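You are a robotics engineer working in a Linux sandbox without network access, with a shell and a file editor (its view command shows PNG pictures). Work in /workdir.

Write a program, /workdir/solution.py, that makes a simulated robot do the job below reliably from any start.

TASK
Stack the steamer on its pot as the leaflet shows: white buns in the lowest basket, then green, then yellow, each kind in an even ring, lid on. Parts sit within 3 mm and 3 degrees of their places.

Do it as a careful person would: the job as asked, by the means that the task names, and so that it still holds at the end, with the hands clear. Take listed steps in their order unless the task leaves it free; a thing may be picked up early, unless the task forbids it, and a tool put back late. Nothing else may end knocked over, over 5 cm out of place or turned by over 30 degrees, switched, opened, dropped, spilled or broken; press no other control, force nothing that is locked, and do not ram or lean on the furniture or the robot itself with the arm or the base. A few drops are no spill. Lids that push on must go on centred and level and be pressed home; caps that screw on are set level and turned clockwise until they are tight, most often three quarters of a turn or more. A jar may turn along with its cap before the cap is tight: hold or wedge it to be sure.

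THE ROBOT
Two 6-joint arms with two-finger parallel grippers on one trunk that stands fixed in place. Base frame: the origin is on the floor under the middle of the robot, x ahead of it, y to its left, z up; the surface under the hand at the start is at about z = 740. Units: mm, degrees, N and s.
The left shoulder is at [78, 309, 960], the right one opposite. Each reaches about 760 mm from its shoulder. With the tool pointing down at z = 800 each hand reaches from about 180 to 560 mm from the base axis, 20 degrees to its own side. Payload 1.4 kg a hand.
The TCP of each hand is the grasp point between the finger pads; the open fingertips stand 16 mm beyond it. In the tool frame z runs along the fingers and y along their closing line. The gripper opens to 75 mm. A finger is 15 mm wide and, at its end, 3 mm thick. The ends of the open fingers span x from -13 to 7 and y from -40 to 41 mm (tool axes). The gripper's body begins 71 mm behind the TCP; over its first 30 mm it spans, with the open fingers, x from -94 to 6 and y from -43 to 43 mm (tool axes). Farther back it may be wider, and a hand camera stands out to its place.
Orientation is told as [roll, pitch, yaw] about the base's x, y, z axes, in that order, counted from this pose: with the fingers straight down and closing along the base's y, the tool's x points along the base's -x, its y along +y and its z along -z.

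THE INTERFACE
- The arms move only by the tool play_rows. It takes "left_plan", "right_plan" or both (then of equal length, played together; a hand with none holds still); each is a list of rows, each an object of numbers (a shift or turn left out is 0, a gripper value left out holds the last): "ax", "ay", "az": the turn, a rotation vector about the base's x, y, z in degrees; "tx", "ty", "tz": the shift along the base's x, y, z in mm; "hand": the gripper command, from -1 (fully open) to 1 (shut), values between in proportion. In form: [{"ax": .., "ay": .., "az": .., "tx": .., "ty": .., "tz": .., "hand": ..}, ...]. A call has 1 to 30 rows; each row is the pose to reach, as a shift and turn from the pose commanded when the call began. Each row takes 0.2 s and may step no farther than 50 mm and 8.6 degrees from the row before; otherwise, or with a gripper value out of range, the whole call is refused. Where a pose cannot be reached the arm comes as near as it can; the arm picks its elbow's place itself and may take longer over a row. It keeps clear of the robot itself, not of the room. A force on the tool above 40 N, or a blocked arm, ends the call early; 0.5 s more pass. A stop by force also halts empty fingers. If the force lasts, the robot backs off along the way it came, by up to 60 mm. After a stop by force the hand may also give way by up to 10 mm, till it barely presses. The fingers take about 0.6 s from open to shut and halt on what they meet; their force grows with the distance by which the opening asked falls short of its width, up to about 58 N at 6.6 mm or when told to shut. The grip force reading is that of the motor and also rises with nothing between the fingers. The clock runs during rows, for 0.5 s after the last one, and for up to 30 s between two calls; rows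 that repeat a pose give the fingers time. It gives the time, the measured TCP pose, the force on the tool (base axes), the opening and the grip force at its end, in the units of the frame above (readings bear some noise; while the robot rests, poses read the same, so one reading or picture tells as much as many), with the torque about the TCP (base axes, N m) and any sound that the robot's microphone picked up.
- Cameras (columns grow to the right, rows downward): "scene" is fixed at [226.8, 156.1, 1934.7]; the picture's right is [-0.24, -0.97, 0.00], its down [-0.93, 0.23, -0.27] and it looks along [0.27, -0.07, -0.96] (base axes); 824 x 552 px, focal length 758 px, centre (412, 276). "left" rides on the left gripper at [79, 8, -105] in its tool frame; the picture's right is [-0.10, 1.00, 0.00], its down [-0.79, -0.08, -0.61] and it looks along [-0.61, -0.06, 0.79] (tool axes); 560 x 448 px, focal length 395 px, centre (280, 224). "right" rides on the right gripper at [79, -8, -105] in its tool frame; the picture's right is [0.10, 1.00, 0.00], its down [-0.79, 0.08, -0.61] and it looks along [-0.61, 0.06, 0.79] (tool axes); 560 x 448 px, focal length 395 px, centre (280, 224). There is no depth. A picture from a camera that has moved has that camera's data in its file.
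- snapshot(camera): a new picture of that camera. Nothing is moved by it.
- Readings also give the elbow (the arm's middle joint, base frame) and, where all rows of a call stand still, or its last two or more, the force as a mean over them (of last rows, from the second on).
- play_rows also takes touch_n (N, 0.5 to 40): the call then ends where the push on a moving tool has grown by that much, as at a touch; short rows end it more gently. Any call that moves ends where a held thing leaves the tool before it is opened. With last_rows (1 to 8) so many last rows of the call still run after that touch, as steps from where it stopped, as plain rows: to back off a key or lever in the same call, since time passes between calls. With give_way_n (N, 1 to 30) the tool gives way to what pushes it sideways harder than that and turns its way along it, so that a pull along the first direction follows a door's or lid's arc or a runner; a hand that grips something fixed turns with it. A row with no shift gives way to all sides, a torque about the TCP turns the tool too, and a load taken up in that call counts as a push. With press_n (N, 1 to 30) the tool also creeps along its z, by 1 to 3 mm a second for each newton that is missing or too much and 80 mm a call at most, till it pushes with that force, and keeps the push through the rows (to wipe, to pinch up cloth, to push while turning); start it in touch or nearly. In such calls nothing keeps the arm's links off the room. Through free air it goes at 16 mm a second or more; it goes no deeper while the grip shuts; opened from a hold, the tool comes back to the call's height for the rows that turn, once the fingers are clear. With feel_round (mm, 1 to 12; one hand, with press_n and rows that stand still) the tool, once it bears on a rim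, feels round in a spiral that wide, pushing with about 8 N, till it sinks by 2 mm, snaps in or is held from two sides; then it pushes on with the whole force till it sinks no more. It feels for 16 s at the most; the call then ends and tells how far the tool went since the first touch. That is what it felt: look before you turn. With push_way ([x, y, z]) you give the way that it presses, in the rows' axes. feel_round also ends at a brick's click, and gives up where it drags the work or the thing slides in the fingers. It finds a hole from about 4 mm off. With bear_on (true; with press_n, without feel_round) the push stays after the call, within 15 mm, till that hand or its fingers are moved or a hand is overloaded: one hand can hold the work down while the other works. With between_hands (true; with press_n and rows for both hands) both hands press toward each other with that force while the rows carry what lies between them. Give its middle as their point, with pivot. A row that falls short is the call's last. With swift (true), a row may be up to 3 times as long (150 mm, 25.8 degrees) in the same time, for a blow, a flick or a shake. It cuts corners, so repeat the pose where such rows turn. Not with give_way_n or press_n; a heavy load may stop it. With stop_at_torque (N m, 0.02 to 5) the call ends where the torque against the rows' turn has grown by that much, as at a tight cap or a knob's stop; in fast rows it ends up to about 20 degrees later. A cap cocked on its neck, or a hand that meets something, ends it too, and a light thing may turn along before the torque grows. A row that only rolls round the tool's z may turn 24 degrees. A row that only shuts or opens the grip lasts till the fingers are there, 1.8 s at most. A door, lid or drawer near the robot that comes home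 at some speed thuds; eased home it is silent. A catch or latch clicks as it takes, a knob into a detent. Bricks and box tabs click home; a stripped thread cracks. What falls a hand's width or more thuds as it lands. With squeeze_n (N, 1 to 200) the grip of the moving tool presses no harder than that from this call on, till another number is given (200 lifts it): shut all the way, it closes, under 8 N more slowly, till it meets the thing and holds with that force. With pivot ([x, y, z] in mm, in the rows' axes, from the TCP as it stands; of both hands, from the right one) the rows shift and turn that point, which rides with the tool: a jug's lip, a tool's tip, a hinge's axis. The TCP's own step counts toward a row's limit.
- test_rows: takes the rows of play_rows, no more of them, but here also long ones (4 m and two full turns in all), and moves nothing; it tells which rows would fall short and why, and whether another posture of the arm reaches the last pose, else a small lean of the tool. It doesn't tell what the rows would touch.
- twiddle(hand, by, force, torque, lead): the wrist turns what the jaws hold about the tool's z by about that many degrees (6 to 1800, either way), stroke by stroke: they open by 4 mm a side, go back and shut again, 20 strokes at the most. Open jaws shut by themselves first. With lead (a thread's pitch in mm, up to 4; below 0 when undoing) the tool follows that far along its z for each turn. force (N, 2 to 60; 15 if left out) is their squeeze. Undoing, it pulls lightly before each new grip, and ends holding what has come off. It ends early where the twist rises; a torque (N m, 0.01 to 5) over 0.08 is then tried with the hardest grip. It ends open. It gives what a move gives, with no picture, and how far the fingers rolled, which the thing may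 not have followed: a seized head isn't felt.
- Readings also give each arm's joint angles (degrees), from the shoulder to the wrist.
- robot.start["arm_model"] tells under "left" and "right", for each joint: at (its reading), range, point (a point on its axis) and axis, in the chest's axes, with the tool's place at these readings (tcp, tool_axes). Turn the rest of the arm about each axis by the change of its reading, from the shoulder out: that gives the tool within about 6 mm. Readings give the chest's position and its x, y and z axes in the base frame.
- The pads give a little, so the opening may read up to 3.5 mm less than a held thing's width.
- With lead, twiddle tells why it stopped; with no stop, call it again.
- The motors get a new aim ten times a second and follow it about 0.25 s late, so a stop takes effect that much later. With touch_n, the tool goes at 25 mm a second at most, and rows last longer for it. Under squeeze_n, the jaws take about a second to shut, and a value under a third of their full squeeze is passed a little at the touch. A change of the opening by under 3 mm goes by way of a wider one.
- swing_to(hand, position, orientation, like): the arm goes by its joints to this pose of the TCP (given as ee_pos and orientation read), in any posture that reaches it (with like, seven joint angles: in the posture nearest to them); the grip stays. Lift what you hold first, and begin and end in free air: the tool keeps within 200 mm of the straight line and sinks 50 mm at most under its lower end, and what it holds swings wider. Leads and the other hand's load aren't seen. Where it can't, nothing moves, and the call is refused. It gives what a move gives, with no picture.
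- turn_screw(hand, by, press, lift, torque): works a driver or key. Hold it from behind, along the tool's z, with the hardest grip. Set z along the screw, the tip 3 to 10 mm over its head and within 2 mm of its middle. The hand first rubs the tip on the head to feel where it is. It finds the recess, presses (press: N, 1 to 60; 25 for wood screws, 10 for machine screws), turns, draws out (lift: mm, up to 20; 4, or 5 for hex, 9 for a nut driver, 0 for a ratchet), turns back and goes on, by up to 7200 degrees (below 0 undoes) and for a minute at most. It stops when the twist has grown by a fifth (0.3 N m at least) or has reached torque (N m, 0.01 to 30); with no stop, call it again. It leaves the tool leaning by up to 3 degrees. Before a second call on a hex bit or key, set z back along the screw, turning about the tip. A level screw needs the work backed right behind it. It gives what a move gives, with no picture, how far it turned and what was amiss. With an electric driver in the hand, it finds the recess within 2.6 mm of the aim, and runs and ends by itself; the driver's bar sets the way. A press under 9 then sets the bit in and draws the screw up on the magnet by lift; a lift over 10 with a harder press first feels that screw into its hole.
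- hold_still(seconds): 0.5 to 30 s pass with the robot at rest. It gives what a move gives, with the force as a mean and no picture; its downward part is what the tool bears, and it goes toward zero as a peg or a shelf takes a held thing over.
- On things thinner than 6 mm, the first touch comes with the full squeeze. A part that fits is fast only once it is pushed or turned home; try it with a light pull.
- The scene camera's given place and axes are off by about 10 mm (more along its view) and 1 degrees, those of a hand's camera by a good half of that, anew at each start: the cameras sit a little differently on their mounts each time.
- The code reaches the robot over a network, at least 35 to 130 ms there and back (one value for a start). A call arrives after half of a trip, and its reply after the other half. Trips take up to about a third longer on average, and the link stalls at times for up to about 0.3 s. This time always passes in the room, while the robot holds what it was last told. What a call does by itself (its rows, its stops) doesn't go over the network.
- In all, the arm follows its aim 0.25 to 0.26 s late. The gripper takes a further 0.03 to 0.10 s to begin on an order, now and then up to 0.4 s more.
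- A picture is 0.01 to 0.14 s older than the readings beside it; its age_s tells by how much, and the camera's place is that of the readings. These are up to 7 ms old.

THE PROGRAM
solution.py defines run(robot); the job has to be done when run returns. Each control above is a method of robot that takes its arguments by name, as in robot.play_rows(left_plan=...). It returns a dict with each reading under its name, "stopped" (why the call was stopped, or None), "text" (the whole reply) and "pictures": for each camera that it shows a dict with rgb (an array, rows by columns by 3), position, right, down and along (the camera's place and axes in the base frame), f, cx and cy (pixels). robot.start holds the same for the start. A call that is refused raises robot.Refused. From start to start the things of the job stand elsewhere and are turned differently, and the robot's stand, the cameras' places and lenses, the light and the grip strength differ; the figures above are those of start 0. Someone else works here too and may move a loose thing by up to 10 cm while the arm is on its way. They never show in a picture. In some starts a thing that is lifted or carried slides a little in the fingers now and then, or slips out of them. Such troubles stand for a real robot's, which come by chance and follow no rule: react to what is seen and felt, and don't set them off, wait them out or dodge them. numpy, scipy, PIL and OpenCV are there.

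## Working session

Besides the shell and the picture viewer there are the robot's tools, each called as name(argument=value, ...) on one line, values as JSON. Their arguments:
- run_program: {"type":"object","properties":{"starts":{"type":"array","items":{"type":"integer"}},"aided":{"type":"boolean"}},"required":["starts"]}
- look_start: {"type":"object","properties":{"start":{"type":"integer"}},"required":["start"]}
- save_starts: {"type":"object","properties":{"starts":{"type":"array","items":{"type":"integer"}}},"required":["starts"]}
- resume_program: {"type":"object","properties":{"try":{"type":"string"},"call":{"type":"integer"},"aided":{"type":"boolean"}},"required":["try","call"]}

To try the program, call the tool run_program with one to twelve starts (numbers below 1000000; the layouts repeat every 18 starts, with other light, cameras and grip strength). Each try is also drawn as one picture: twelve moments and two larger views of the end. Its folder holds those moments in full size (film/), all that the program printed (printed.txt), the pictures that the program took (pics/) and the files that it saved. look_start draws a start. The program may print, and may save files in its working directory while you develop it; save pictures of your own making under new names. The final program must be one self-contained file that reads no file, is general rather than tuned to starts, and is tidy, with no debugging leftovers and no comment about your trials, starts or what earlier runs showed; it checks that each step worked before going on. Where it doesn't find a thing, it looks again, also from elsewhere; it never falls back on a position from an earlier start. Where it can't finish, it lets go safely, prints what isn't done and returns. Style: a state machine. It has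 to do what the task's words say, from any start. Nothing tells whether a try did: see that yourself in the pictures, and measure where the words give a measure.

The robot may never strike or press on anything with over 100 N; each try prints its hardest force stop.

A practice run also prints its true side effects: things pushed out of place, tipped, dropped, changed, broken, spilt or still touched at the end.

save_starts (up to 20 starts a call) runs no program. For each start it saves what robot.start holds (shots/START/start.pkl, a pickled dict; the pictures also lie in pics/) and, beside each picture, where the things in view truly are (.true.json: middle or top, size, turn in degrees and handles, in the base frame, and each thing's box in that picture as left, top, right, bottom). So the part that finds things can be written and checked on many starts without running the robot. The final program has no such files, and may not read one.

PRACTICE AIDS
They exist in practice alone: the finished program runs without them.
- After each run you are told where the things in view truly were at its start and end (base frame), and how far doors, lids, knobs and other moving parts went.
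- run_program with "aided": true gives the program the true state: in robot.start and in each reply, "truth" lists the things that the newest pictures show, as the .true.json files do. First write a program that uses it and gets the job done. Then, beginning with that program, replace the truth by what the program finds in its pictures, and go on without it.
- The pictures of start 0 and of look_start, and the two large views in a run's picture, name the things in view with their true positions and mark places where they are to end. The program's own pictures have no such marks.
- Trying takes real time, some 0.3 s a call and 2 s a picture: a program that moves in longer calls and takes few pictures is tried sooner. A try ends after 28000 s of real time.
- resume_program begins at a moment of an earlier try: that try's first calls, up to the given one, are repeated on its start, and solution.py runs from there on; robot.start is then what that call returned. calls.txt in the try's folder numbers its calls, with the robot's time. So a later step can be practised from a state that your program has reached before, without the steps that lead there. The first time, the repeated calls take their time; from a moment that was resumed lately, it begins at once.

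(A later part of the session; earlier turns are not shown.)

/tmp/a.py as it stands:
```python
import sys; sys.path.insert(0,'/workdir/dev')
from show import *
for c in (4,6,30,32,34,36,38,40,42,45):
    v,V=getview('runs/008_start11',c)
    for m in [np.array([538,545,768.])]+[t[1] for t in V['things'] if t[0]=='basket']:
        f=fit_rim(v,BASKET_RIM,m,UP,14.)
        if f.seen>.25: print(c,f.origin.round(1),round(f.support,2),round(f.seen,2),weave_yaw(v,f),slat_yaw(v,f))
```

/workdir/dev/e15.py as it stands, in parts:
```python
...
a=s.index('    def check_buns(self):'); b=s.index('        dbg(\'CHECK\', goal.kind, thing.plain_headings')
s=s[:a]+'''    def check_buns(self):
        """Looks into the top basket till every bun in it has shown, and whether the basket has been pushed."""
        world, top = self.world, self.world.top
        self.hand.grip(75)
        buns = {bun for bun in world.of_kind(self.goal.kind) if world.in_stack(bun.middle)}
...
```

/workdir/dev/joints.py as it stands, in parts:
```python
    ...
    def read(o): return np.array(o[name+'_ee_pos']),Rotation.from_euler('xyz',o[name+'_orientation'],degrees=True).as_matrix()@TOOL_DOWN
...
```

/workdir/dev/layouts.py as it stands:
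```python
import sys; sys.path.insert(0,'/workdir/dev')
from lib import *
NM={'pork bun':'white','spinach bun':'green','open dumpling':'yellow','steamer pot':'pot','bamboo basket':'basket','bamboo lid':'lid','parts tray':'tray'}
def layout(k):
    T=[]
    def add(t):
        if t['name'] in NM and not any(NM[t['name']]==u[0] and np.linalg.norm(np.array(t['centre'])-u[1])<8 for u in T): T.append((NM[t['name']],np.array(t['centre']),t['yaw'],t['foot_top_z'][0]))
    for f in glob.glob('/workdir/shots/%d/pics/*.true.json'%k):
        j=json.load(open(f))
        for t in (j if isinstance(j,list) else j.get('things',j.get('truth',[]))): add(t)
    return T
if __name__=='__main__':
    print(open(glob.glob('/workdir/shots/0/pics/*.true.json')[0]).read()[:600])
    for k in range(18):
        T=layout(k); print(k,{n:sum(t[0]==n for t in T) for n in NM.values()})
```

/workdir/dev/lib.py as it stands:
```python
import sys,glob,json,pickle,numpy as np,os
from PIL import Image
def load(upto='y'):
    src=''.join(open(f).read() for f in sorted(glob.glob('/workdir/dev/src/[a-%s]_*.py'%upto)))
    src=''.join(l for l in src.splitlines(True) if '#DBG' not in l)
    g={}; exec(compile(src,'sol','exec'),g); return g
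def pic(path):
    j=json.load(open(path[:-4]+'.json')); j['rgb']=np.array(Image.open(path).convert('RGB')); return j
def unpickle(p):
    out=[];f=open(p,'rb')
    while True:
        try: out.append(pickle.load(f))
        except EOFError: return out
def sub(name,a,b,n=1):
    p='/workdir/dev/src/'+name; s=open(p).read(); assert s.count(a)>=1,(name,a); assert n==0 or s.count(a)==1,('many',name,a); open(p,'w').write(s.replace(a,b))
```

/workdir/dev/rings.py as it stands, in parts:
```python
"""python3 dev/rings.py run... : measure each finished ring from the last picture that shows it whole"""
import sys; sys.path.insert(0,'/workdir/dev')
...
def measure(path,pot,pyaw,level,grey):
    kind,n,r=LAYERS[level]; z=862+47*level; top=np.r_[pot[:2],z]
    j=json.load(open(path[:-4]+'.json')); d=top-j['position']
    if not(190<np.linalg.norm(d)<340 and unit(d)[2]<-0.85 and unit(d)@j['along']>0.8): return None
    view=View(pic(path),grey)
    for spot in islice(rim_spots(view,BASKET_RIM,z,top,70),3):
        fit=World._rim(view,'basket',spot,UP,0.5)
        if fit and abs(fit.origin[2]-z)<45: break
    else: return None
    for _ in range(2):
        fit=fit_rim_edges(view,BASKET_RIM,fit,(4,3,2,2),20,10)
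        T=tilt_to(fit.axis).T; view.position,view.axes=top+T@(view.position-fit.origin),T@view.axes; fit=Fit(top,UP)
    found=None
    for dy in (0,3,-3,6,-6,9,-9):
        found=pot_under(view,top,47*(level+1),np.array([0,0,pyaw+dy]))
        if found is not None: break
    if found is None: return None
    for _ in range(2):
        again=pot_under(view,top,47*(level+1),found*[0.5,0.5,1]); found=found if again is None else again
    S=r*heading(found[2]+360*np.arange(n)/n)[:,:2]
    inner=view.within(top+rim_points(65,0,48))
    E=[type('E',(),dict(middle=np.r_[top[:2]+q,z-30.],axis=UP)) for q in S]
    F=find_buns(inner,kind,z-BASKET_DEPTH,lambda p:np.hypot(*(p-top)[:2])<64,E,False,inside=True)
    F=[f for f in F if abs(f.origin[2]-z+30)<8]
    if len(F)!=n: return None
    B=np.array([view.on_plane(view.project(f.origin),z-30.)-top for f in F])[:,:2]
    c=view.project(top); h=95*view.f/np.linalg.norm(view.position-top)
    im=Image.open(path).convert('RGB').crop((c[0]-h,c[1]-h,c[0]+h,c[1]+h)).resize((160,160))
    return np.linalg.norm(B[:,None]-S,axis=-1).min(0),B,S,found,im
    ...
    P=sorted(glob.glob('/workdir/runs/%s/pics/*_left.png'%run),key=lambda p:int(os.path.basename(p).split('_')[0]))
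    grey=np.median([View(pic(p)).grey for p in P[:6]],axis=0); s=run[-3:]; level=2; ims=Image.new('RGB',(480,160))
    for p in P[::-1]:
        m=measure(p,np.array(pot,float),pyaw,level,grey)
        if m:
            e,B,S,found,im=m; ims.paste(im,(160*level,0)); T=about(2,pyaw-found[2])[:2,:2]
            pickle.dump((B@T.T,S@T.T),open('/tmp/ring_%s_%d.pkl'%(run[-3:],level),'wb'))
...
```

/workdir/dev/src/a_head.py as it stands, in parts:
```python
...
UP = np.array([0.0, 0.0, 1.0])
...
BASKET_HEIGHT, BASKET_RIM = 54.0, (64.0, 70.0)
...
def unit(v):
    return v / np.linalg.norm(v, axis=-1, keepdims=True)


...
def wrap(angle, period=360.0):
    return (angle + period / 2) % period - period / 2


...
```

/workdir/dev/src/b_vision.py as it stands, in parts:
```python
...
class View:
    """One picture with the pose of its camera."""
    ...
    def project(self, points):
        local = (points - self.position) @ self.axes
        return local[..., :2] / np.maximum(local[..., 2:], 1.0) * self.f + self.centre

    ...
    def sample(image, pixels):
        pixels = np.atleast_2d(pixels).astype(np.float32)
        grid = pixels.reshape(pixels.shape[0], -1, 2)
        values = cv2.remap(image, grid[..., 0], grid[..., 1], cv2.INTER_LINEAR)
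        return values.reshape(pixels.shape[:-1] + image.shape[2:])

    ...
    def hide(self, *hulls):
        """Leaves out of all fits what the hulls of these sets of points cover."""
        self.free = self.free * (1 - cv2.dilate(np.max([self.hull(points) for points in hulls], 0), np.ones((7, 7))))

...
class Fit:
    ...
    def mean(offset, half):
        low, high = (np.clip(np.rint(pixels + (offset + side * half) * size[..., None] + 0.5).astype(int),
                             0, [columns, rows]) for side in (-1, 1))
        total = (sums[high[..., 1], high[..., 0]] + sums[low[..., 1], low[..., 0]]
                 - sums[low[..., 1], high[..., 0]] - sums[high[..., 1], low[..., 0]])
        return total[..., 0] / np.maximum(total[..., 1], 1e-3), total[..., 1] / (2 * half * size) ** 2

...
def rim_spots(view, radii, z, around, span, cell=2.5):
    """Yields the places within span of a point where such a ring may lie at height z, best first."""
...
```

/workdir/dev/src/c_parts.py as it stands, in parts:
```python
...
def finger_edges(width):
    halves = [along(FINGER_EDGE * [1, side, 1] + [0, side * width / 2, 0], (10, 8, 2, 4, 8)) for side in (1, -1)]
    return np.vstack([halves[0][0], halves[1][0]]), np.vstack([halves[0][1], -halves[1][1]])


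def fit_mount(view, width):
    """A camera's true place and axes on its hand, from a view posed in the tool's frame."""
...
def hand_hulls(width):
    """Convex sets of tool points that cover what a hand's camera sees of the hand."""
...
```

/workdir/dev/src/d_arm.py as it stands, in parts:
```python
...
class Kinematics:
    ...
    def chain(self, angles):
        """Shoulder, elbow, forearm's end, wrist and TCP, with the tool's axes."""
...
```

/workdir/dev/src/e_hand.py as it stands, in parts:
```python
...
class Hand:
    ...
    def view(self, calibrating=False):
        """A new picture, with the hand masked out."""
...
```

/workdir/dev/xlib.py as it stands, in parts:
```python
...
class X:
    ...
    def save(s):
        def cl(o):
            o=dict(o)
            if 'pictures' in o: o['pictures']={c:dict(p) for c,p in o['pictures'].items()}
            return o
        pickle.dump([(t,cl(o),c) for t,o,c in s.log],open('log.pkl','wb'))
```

View /tmp/m.png

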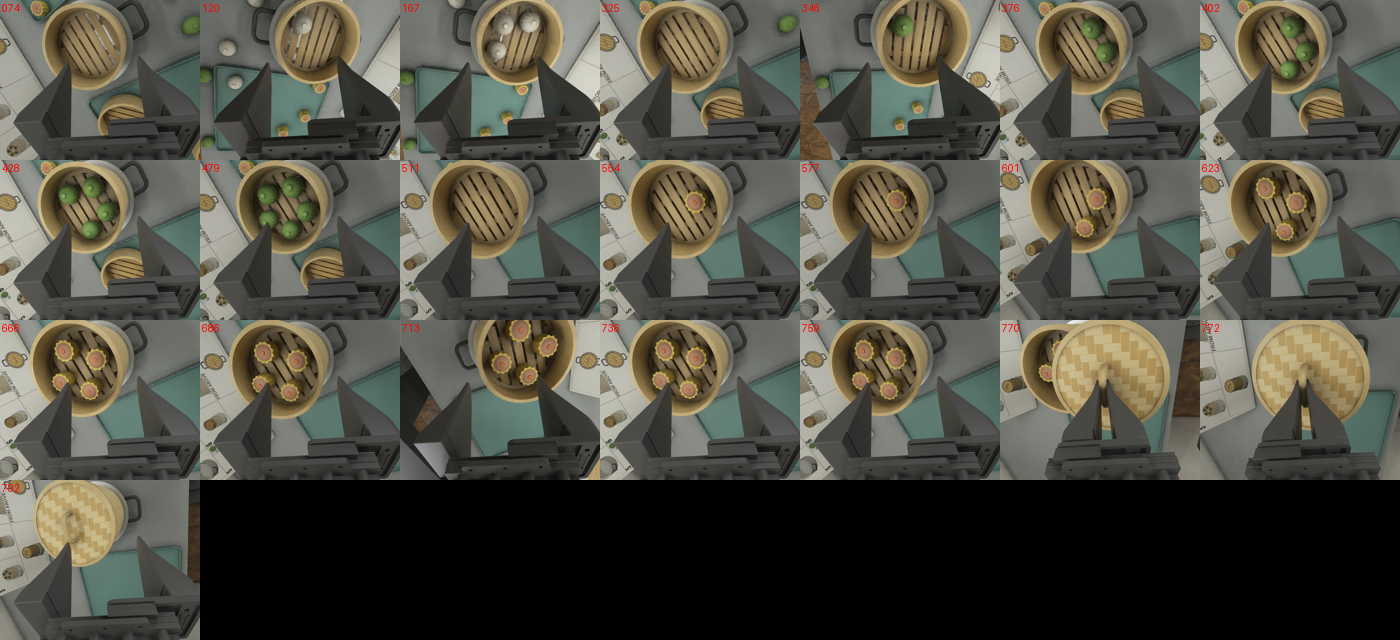

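```bash
cd /workdir; python3 - <<'EOF'
p='dev/rings.py'; s=open(p).read()
s=s.replace("190<np.linalg.norm(d)<340 and unit(d)[2]<-0.85 and unit(d)@j['along']>0.8","180<np.linalg.norm(d)<360 and unit(d)[2]<-0.8 and unit(d)@j['along']>0.72")
s=s.replace("    view=View(pic(path),grey)\n","""    view=View(pic(path),grey); pose=view.position,view.axes
    view.position,view.axes=MOUNT; view.hide(*hand_hulls(75.)); view.position,view.axes=pose
""")
s=s.replace("z,top,70),3)","z,top,110),4)").replace("abs(fit.origin[2]-z)<45","abs(fit.origin[2]-z)<60 and np.hypot(*(fit.origin-top)[:2])<90").replace("(0,3,-3,6,-6,9,-9)","(0,3,-3,6,-6,9,-9,12,-12,15,-15)")
s=s.replace("    for p in P[::-1]:\n","""    v=View(pic(P[1])); v.position=np.array([79,8,-105.]); v.axes=Rotation.from_matrix(np.array([[-.1,1,0],[-.79,-.08,-.61],[-.61,-.06,.79]]).T).as_matrix(); MOUNT=fit_mount(v,75.)[:2]
    for p in P[::-1]:
""")
s=s.replace("ims=Image.new('RGB',(480,160))","ims=Image.new('RGB',(780,160))").replace("ims.paste(im,(160*level,0));","ims.paste(im,(260*level,0)); [ims.paste(Image.open(q).resize((100,80)),(260*level+160,80*i)) for i,q in enumerate(P[P.index(p)+1:][:2])];")
open(p,'w').write(s)
EOF
R=($(cd runs; ls -d 028_*)); (timeout 550 python3 dev/rings.py ${R[@]:0:6} > /tmp/r27.txt 2>&1 & timeout 550 python3 dev/rings.py ${R[@]:6} > /tmp/r28.txt 2>&1; wait); cat /tmp/r27.txt /tmp/r28.txt | tail -14 | cut -c1-200
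python3 - <<'EOF'
import pickle,numpy as np
from PIL import Image
off={252:[(0,0),(-1,0),(0,0)],253:[(0,0),(0,0),(-1,0)],254:[(0,0),(1,0),(1,1)],255:[(0,0),(0,0),(0,-1)],256:[(0,0),(0,0),(0,-1)],257:[(0,0),(1,0),(0,-1)],258:[(0,-1)]*3,259:[(1,-1),(2,0),(1,-1)],260:[(0,-1),(0,0),(1,0)],261:[(0,-1),(0,0),(0,-1)],262:[(0,0),(0,0),(1,-1)],263:[(-1,0),(0,0),(0,0)]}
W=Image.new('RGB',(1570,960))
for i,(k,o) in enumerate(off.items()):
    W.paste(Image.open('/tmp/ring_%d.png'%k),(790*(i//6),160*(i%6))); r=[]
    for l in range(3):
        try: B,S=pickle.load(open('/tmp/ring_%d_%d.pkl'%(k,l),'rb')); r.append(round(float(np.linalg.norm((B+o[l])[:,None]-S,axis=-1).min(0).max()),1))
        except FileNotFoundError: r.append(None)
    print(k,'worst in pot frame',r)
W.save('/tmp/m.png')
EOF
```

```text
252 | y #932 [1.3 1.8 1.4 0.4] | g #785 [1.6 0.6 1.4 0.1 1.2] | w #463 [0.6 1.  0.7 1.2 0.3]
253 | y #652 [1.5 0.7 0.8 0.9] | g #500 [1.3 0.6 0.5 0.8 0.6] | w #263 [1.  0.6 1.2 1.2 1.4]
254 | y #584 [0.7 1.  1.3 0.9] | g #440 [1.8 1.  1.  0.6 0.3] | w #259 [1.5 0.9 0.4 0.9 1.5]
255 | y #888 [1.1 1.5 1.9 0.9] | g #596 [1.4 1.3 0.3 1.2 0.7] | w #275 [1.  1.7 0.9 1.3 0.5]
256 | y #757 [1.7 0.8 0.8 0.6] | g #576 [0.5 1.7 1.2 1.3 1.9] | w #272 [0.4 0.5 1.3 0.9 0.8]
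257 | y #951 [1.7 1.8 0.9 1.1] | g #726 [1.1 0.9 1.5 0.4 0.8] | w #428 [1.5 1.7 0.5 1.1 1.8]
258 | y #688 [1.5 0.5 1.  0.7] | g #559 [0.4 0.9 0.8 1.4 0.2] | w #335 [0.9 0.9 1.8 1.6 1.4]
259 | y #755 [1.4 0.5 0.4 1.6] | g #600 [0.6 1.3 0.7 0.6 1.2] | w #336 [1.5 0.6 2.  0.7 1.5]
260 | y #679 [0.3 2.  1.3 1.8] | g #521 [0.7 0.5 1.1 1.1 0.5] | w #288 [1.4 1.9 0.8 0.9 1.4]
261 | y #759 [0.3 1.5 0.3 1.5]
262 | y #688 [0.6 1.7 1.3 1.2] | g #488 [1.3 1.8 0.7 1.2 1. ] | w #244 [0.8 1.1 0.7 0.9 1.2]
263 | y #662 [0.3 0.3 1.3 1.2] | g #456 [1.3 1.2 1.5 0.4 0.6] | w #255 [0.3 0.8 1.5 0.9 1.2]
252 worst in pot frame [1.2, 2.0, 1.8]
253 worst in pot frame [1.4, 1.3, 1.8]
254 worst in pot frame [1.5, 1.5, 2.7]
255 worst in pot frame [1.7, 1.4, 2.8]
256 worst in pot frame [1.3, 1.9, 1.6]
257 worst in pot frame [1.8, 2.2, 2.7]
258 worst in pot frame [2.6, 1.9, 0.9]
259 worst in pot frame [2.1, 2.9, 1.4]
260 worst in pot frame [2.1, 1.1, 3.0]
261 worst in pot frame [None, None, 1.2]
262 worst in pot frame [1.2, 1.8, 1.8]
263 worst in pot frame [1.4, 1.5, 1.3]
```

View /tmp/m.png

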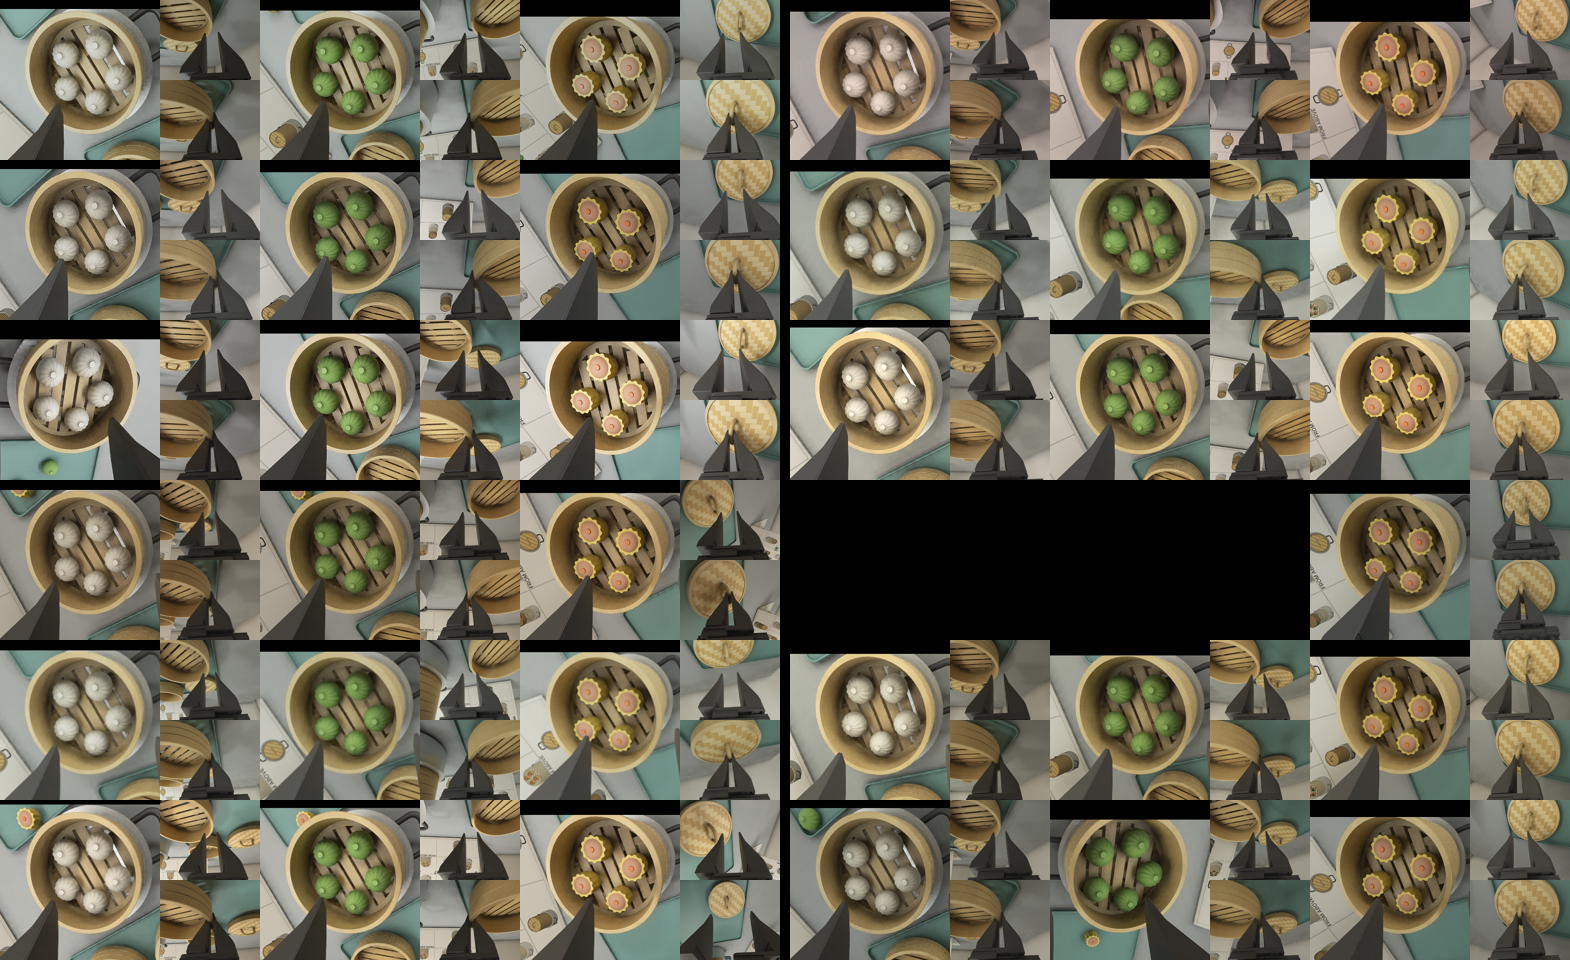

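```bash
cd /workdir; cat runs/028_*/calls.txt | cut -d' ' -f4- | sort | uniq -c | sort -rn | head -8 | cut -c1-200; cat > /tmp/t.py <<'EOF'
import sys; sys.argv=sys.argv[:1]
s=open('/workdir/dev/rings.py').read()
s=s.replace("    if len(F)!=n: return None","    if len(F)!=n: print(path[-12:],level,'buns',len(F)); return None").replace("    if found is None: return None","    if found is None: print(path[-12:],level,'no pot'); return None").replace("    else: return None","    else: print(path[-12:],level,'no rim'); return None")
s=s.replace("    if not(180","    if level==0: print(path[-12:],np.linalg.norm(d).round(),unit(d)[2].round(2),(unit(d)@j['along']).round(2))\n    if not(180")
exec(s)
_,pot,y,_=[t for t in layout(9) if t[0]=='pot'][0]; pyaw=wrap(y+90,180)
P=sorted(glob.glob('/workdir/runs/028_start261/pics/*_left.png'),key=lambda p:int(os.path.basename(p).split('_')[0]))
grey=np.median([View(pic(p)).grey for p in P[:6]],axis=0)
v=View(pic(P[1])); v.position=np.array([79,8,-105.]); v.axes=Rotation.from_matrix(np.array([[-.1,1,0],[-.79,-.08,-.61],[-.61,-.06,.79]]).T).as_matrix(); MOUNT=fit_mount(v,75.)[:2]
for p in P:
    n=int(os.path.basename(p).split('_')[0])
    if 475<n<490 or 265<n<305:
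        m=measure(p,np.array(pot,float),pyaw,int(n>400),grey)
        if m: print(n,m[0],m[3])
EOF
python3 /tmp/t.py | head -40
```

```text
   7509 play_rows
   1386 snapshot
272_left.png 212.0 -0.88 0.97
272 [3.9 2.1 1.7 2.  1. ] [ 0.1  1.2 -1. ]
275_left.png 107.0 -0.56 0.9
284_left.png 109.0 -0.52 0.92
293_left.png 208.0 -0.88 0.97
293 [0.5 2.1 1.7 2.2 1.1] [ 0.1  1.4 -0.8]
297_left.png 288.0 -0.14 -0.22
303_left.png 290.0 -0.05 -0.25
479_left.png 1 no rim
```

```bash
cd /workdir; python3 - <<'EOF'
p='dev/rings.py'; s=open(p).read()
s=s.replace("for spot in islice(rim_spots(view,BASKET_RIM,z,top,110),4):","for spot in chain(*(islice(rim_spots(view,BASKET_RIM,z+dz,top+dz*UP,110),3) for dz in (0,-20,20))):")
open(p,'w').write(s)
EOF
python3 dev/rings.py 028_start261; cat > dev/slips.py <<'EOF'
"""pictures in which the fingers are shut on nothing, or a search is going on, cannot be read from logs: list long runs of looks"""
import sys,glob,os
for run in sys.argv[1:]:
    L=[l.split() for l in open('/workdir/runs/'+run+'/calls.txt') if l[0].isdigit()]
    S=[int(l[0]) for l in L if l[3]=='snapshot']
    P=sorted(glob.glob('/workdir/runs/%s/pics/*.png'%run),key=lambda p:int(os.path.basename(p).split('_')[0]))
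    print(run[-3:],len(S),len(P))
EOF
python3 dev/slips.py 028_start252 028_start263; head -3 runs/028_start252/calls.txt; cat runs/028_start252/printed.txt | head -5; grep -h "slipped\|left the tool\|not in the hand" runs/027_*/debug.txt | wc -l
```

```text
261 | y #759 [0.3 1.5 0.3 1.5] | g #479 [0.2 0.1 0.1 0.3 1.2] | w #293 [0.5 2.1 1.7 2.2 1.1]
252 132 135
263 106 109
1 3.2 s play_rows
2 5.6 s play_rows
3 7.2 s play_rows
The steamer is stacked and filled.
3
```

```bash
cd /workdir; cat > dev/slips.py <<'EOF'
"""the fingers' opening in each picture of a run, as a string; a take that is not followed by a held part stands out"""
import sys; sys.path.insert(0,'/workdir/dev')
from lib import *
globals().update({a:b for a,b in load().items() if a[0]!='_'})
Wd=np.array([0.5,5.5,22,30,32,42,48,50,75.]); CH='0hrhhraaO'
for run in sys.argv[1:]:
    P=sorted(glob.glob('/workdir/runs/%s/pics/*_[lr]*.png'%run),key=lambda p:int(os.path.basename(p).split('_')[0])); M={}
    for n,s in (('left',1),('right',-1)):
        best=[]
        for p in [p for p in P if n in p][:5]:
            v=View(pic(p)); v.position=np.array([79,8*s,-105.]); v.axes=Rotation.from_matrix(np.array([[-.1*s,1,0],[-.79,-.08*s,-.61],[-.61,-.06*s,.79]]).T).as_matrix(); best.append(fit_mount(v,75.))
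        M[n]=max(best,key=lambda b:b[2])[:2]
    out=''; N=[]
    for p in P:
        v=View(pic(p)); v.position,v.axes=M['left' if 'left' in p else 'right']; sc=[]
        for w in Wd:
            pts,d=finger_edges(w); k=np.r_[0:18,32:50]; a,b=v.project(pts[k]),v.project(pts[k]+.01*d[k]); nn=unit(b-a)[:,::-1]*[-1,1]
            sc.append(np.tanh(4*abs(v.sample(v.light,a+2*nn)-v.sample(v.light,a-2*nn))).mean())
        out+=CH[int(np.argmax(sc))]; N.append(int(os.path.basename(p).split('_')[0]))
    import re
    print(run[-3:],out[12:],[N[m.start()] for m in re.finditer('[ar]O|0|O{4}',out) if m.start()>14],flush=True)
EOF
R=($(cd runs; ls -d 028_*)); (python3 dev/slips.py ${R[@]:0:6} > /tmp/a.txt 2>&1 & python3 dev/slips.py ${R[@]:6} > /tmp/b.txt 2>&1; wait); cat /tmp/a.txt /tmp/b.txt | cut -c1-220 | head -14
python3 - <<'EOF'
import numpy as np
rng=np.random.default_rng(0)
for first,step in ((2.0,.1),(1.8,.12),(1.6,.15)):
    F=[];R=[]
    for _ in range(4000):
        w=[0,0]; re=0
        for n in (5,5,4):
            while True:
                b=rng.normal(size=2)*.8; bm=b+rng.normal(size=2)*.3
                if np.hypot(*bm)<1.6: break
            push=rng.normal(size=2)*.55
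            for k in range(n):
                for t in range(20):
                    e=rng.normal(size=2)*.95; m=e+rng.normal(size=2)*.3
                    if min(max(np.hypot(*(m+bm/2)),np.hypot(*(m-bm/2))),np.hypot(*m)+.9)<min(first+step*t,2.5): break
                re+=t; w=np.maximum(w,[np.hypot(*(e-bm/2)),np.hypot(*(e-bm/2+b+push))])
        F.append(w>3); R.append(re)
    print(first,np.mean(F,0),np.mean(R))
EOF
```

```text
252 OOrhhhOahOahOrhOrhOrhOrhOrhOrhOOaahOrhOrhOrhOOahOOahahOrhhhOahOrhOrhOahahOaahOahahOahahOrhOrhOrhhhOahOaahOrOhOahOahOhhhhhO [870]
253 OOOOrhhhOOOahOahOahOaOahhahOahahOrhhhOahOahOrhOahOahOrhOrhOahahOrhhhOOOahOaahOahOahahOhhhhO [168]
254 OOOrhhhOaOOahOahOahOahahOaahOrhOrhhhOOOahOahOahOahOahOrhOrhhhOahOaahOahOahOhhhhO [80]
255 OOOrhhhOOOOOahOahOahOahahOahahOrhhhOahOahahOaahOahahOrhOahahOrhOrhOrhOrhhhOahOrhOrhOahOaahOahahOrhOrhOrhOhhhhOhhhhhO [75]
256 OOOrhhhOOOahOaahOaahOrhOahOahahOrhhhOOOOOahahOaahOahahOahahOrhOahahOhhhhOOOOOahOahahOaahOahahOhhhhOOOhhhhO [309, 609]
257 OOOrhhhOOOOahOahahOahaahOrhOrhOahahOOaOOOOOOrhOaahOrhOrhhhOahOahahOrhOrhOaahOrOhOahahOaahahOrhOrhhhOrhhhOOOOaahahOahahOaahOahahOhOhhhhOhhhhOO [75, 328, 334, 596, 786]
258 OOOOOOOOOOOOOOOOOOOOOOOOOOOOOOOOOOOOrhhhOOOOOOOOahOahOahOahOahOrhhhOahOahahOaahOahOahOrhOrhOrhhhOahOaahhhOaahOahOhhhhhO [47, 61, 76, 91, 107, 122, 135, 152, 192, 204]
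259 OOOrhhhOahOahahOaahhhOahOahaOOahahOrhOrhhhOahOahahOaahhhOahahOaahahOrhOrhhhOahOaahhhOahOahOrhOhhhhOhhhhO [247]
260 OOOrhhhOahOahOahOrhOahOrhOaOa0hahOrhhhOrhhhOOOahOahOahOahahOahahOrhhhOOOOOahOaahOrhOahOaahOhhhhO [237, 249, 550]
261 OOrhhhOOOOOOOahOahOahOahahOrahOrhOrhOrhhhOahOahOahOahOahahOrhhhOahahOrhOaahOaahOaahahOrhOrhOrhOrrhOhhhhO [74]
262 OOOrhhhOOahOahOrhOahOahOahOrhhhOahOrhOrhOahOrhOaahOaahOahahOrhhhOahOaahOrhOahOrhOahahOhhhhO []
263 OOrhhhOahOahOaahOOOOOahOahOrhOrhhhOahOahOaahOahOrhOaahOrhOrhhhOOOahOrhOaahOahOahahOrhOhhhhOhhhhO [167]
2.0 [0.      0.08275] 4.424
1.8 [0.      0.06425] 6.507
1.6 [0.    0.037] 9.392
```

```bash
cd /workdir; cmp solution.py dev/solution_028.py && echo same; wc -l solution.py; ls runs | tail -15; python3 dev/slips.py runs/028_start25* runs/028_start26* 2>&1 | tail -60
```

```text
same
2453 solution.py
027_start233
027_start242
027_start250
028_start252
028_start253
028_start254
028_start255
028_start256
028_start257
028_start258
028_start259
028_start260
028_start261
028_start262
028_start263
Traceback (most recent call last):
  File "/workdir/dev/slips.py", line 12, in <module>
    M[n]=max(best,key=lambda b:b[2])[:2]
         ~~~^^^^^^^^^^^^^^^^^^^^^^^^
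ValueError: max() iterable argument is empty
```

```bash
cd /workdir; cat dev/slips.py; ls runs/028_start252 | head; ls runs/028_start252/pics | head -5; ls runs/028_start252/pics | wc -l; head -20 runs/028_start252/calls.txt; cat runs/028_start25*/printed.txt runs/028_start26*/printed.txt | head -40
```

```text
"""the fingers' opening in each picture of a run, as a string; a take that is not followed by a held part stands out"""
import sys; sys.path.insert(0,'/workdir/dev')
from lib import *
globals().update({a:b for a,b in load().items() if a[0]!='_'})
Wd=np.array([0.5,5.5,22,30,32,42,48,50,75.]); CH='0hrhhraaO'
for run in sys.argv[1:]:
    P=sorted(glob.glob('/workdir/runs/%s/pics/*_[lr]*.png'%run),key=lambda p:int(os.path.basename(p).split('_')[0])); M={}
    for n,s in (('left',1),('right',-1)):
        best=[]
        for p in [p for p in P if n in p][:5]:
            v=View(pic(p)); v.position=np.array([79,8*s,-105.]); v.axes=Rotation.from_matrix(np.array([[-.1*s,1,0],[-.79,-.08*s,-.61],[-.61,-.06*s,.79]]).T).as_matrix(); best.append(fit_mount(v,75.))
        M[n]=max(best,key=lambda b:b[2])[:2]
    out=''; N=[]
    for p in P:
        v=View(pic(p)); v.position,v.axes=M['left' if 'left' in p else 'right']; sc=[]
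        for w in Wd:
            pts,d=finger_edges(w); k=np.r_[0:18,32:50]; a,b=v.project(pts[k]),v.project(pts[k]+.01*d[k]); nn=unit(b-a)[:,::-1]*[-1,1]
            sc.append(np.tanh(4*abs(v.sample(v.light,a+2*nn)-v.sample(v.light,a-2*nn))).mean())
        out+=CH[int(np.argmax(sc))]; N.append(int(os.path.basename(p).split('_')[0]))
    import re
    print(run[-3:],out[12:],[N[m.start()] for m in re.finditer('[ar]O|0|O{4}',out) if m.start()>14],flush=True)
calls.txt
film
film.png
pics
printed.txt
solution.py
000_left.json
000_left.png
000_right.json
000_right.png
000_scene.json
270
1 3.2 s play_rows
2 5.6 s play_rows
3 7.2 s play_rows
4 7.2 s snapshot
5 10.0 s play_rows
6 10.0 s snapshot
7 13.4 s play_rows
8 13.5 s snapshot
9 16.0 s play_rows
10 16.0 s snapshot
11 18.9 s play_rows
12 18.9 s snapshot
13 22.8 s play_rows
14 26.0 s play_rows
15 26.1 s snapshot
16 28.9 s play_rows
17 29.0 s snapshot
18 31.3 s play_rows
19 31.4 s snapshot
20 34.9 s play_rows
The steamer is stacked and filled.
The steamer is stacked and filled.
The steamer is stacked and filled.
The steamer is stacked and filled.
The steamer is stacked and filled.
The steamer is stacked and filled.
The steamer is stacked and filled.
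The steamer is stacked and filled.
The steamer is stacked and filled.
The steamer is stacked and filled.
The steamer is stacked and filled.
The steamer is stacked and filled.
```

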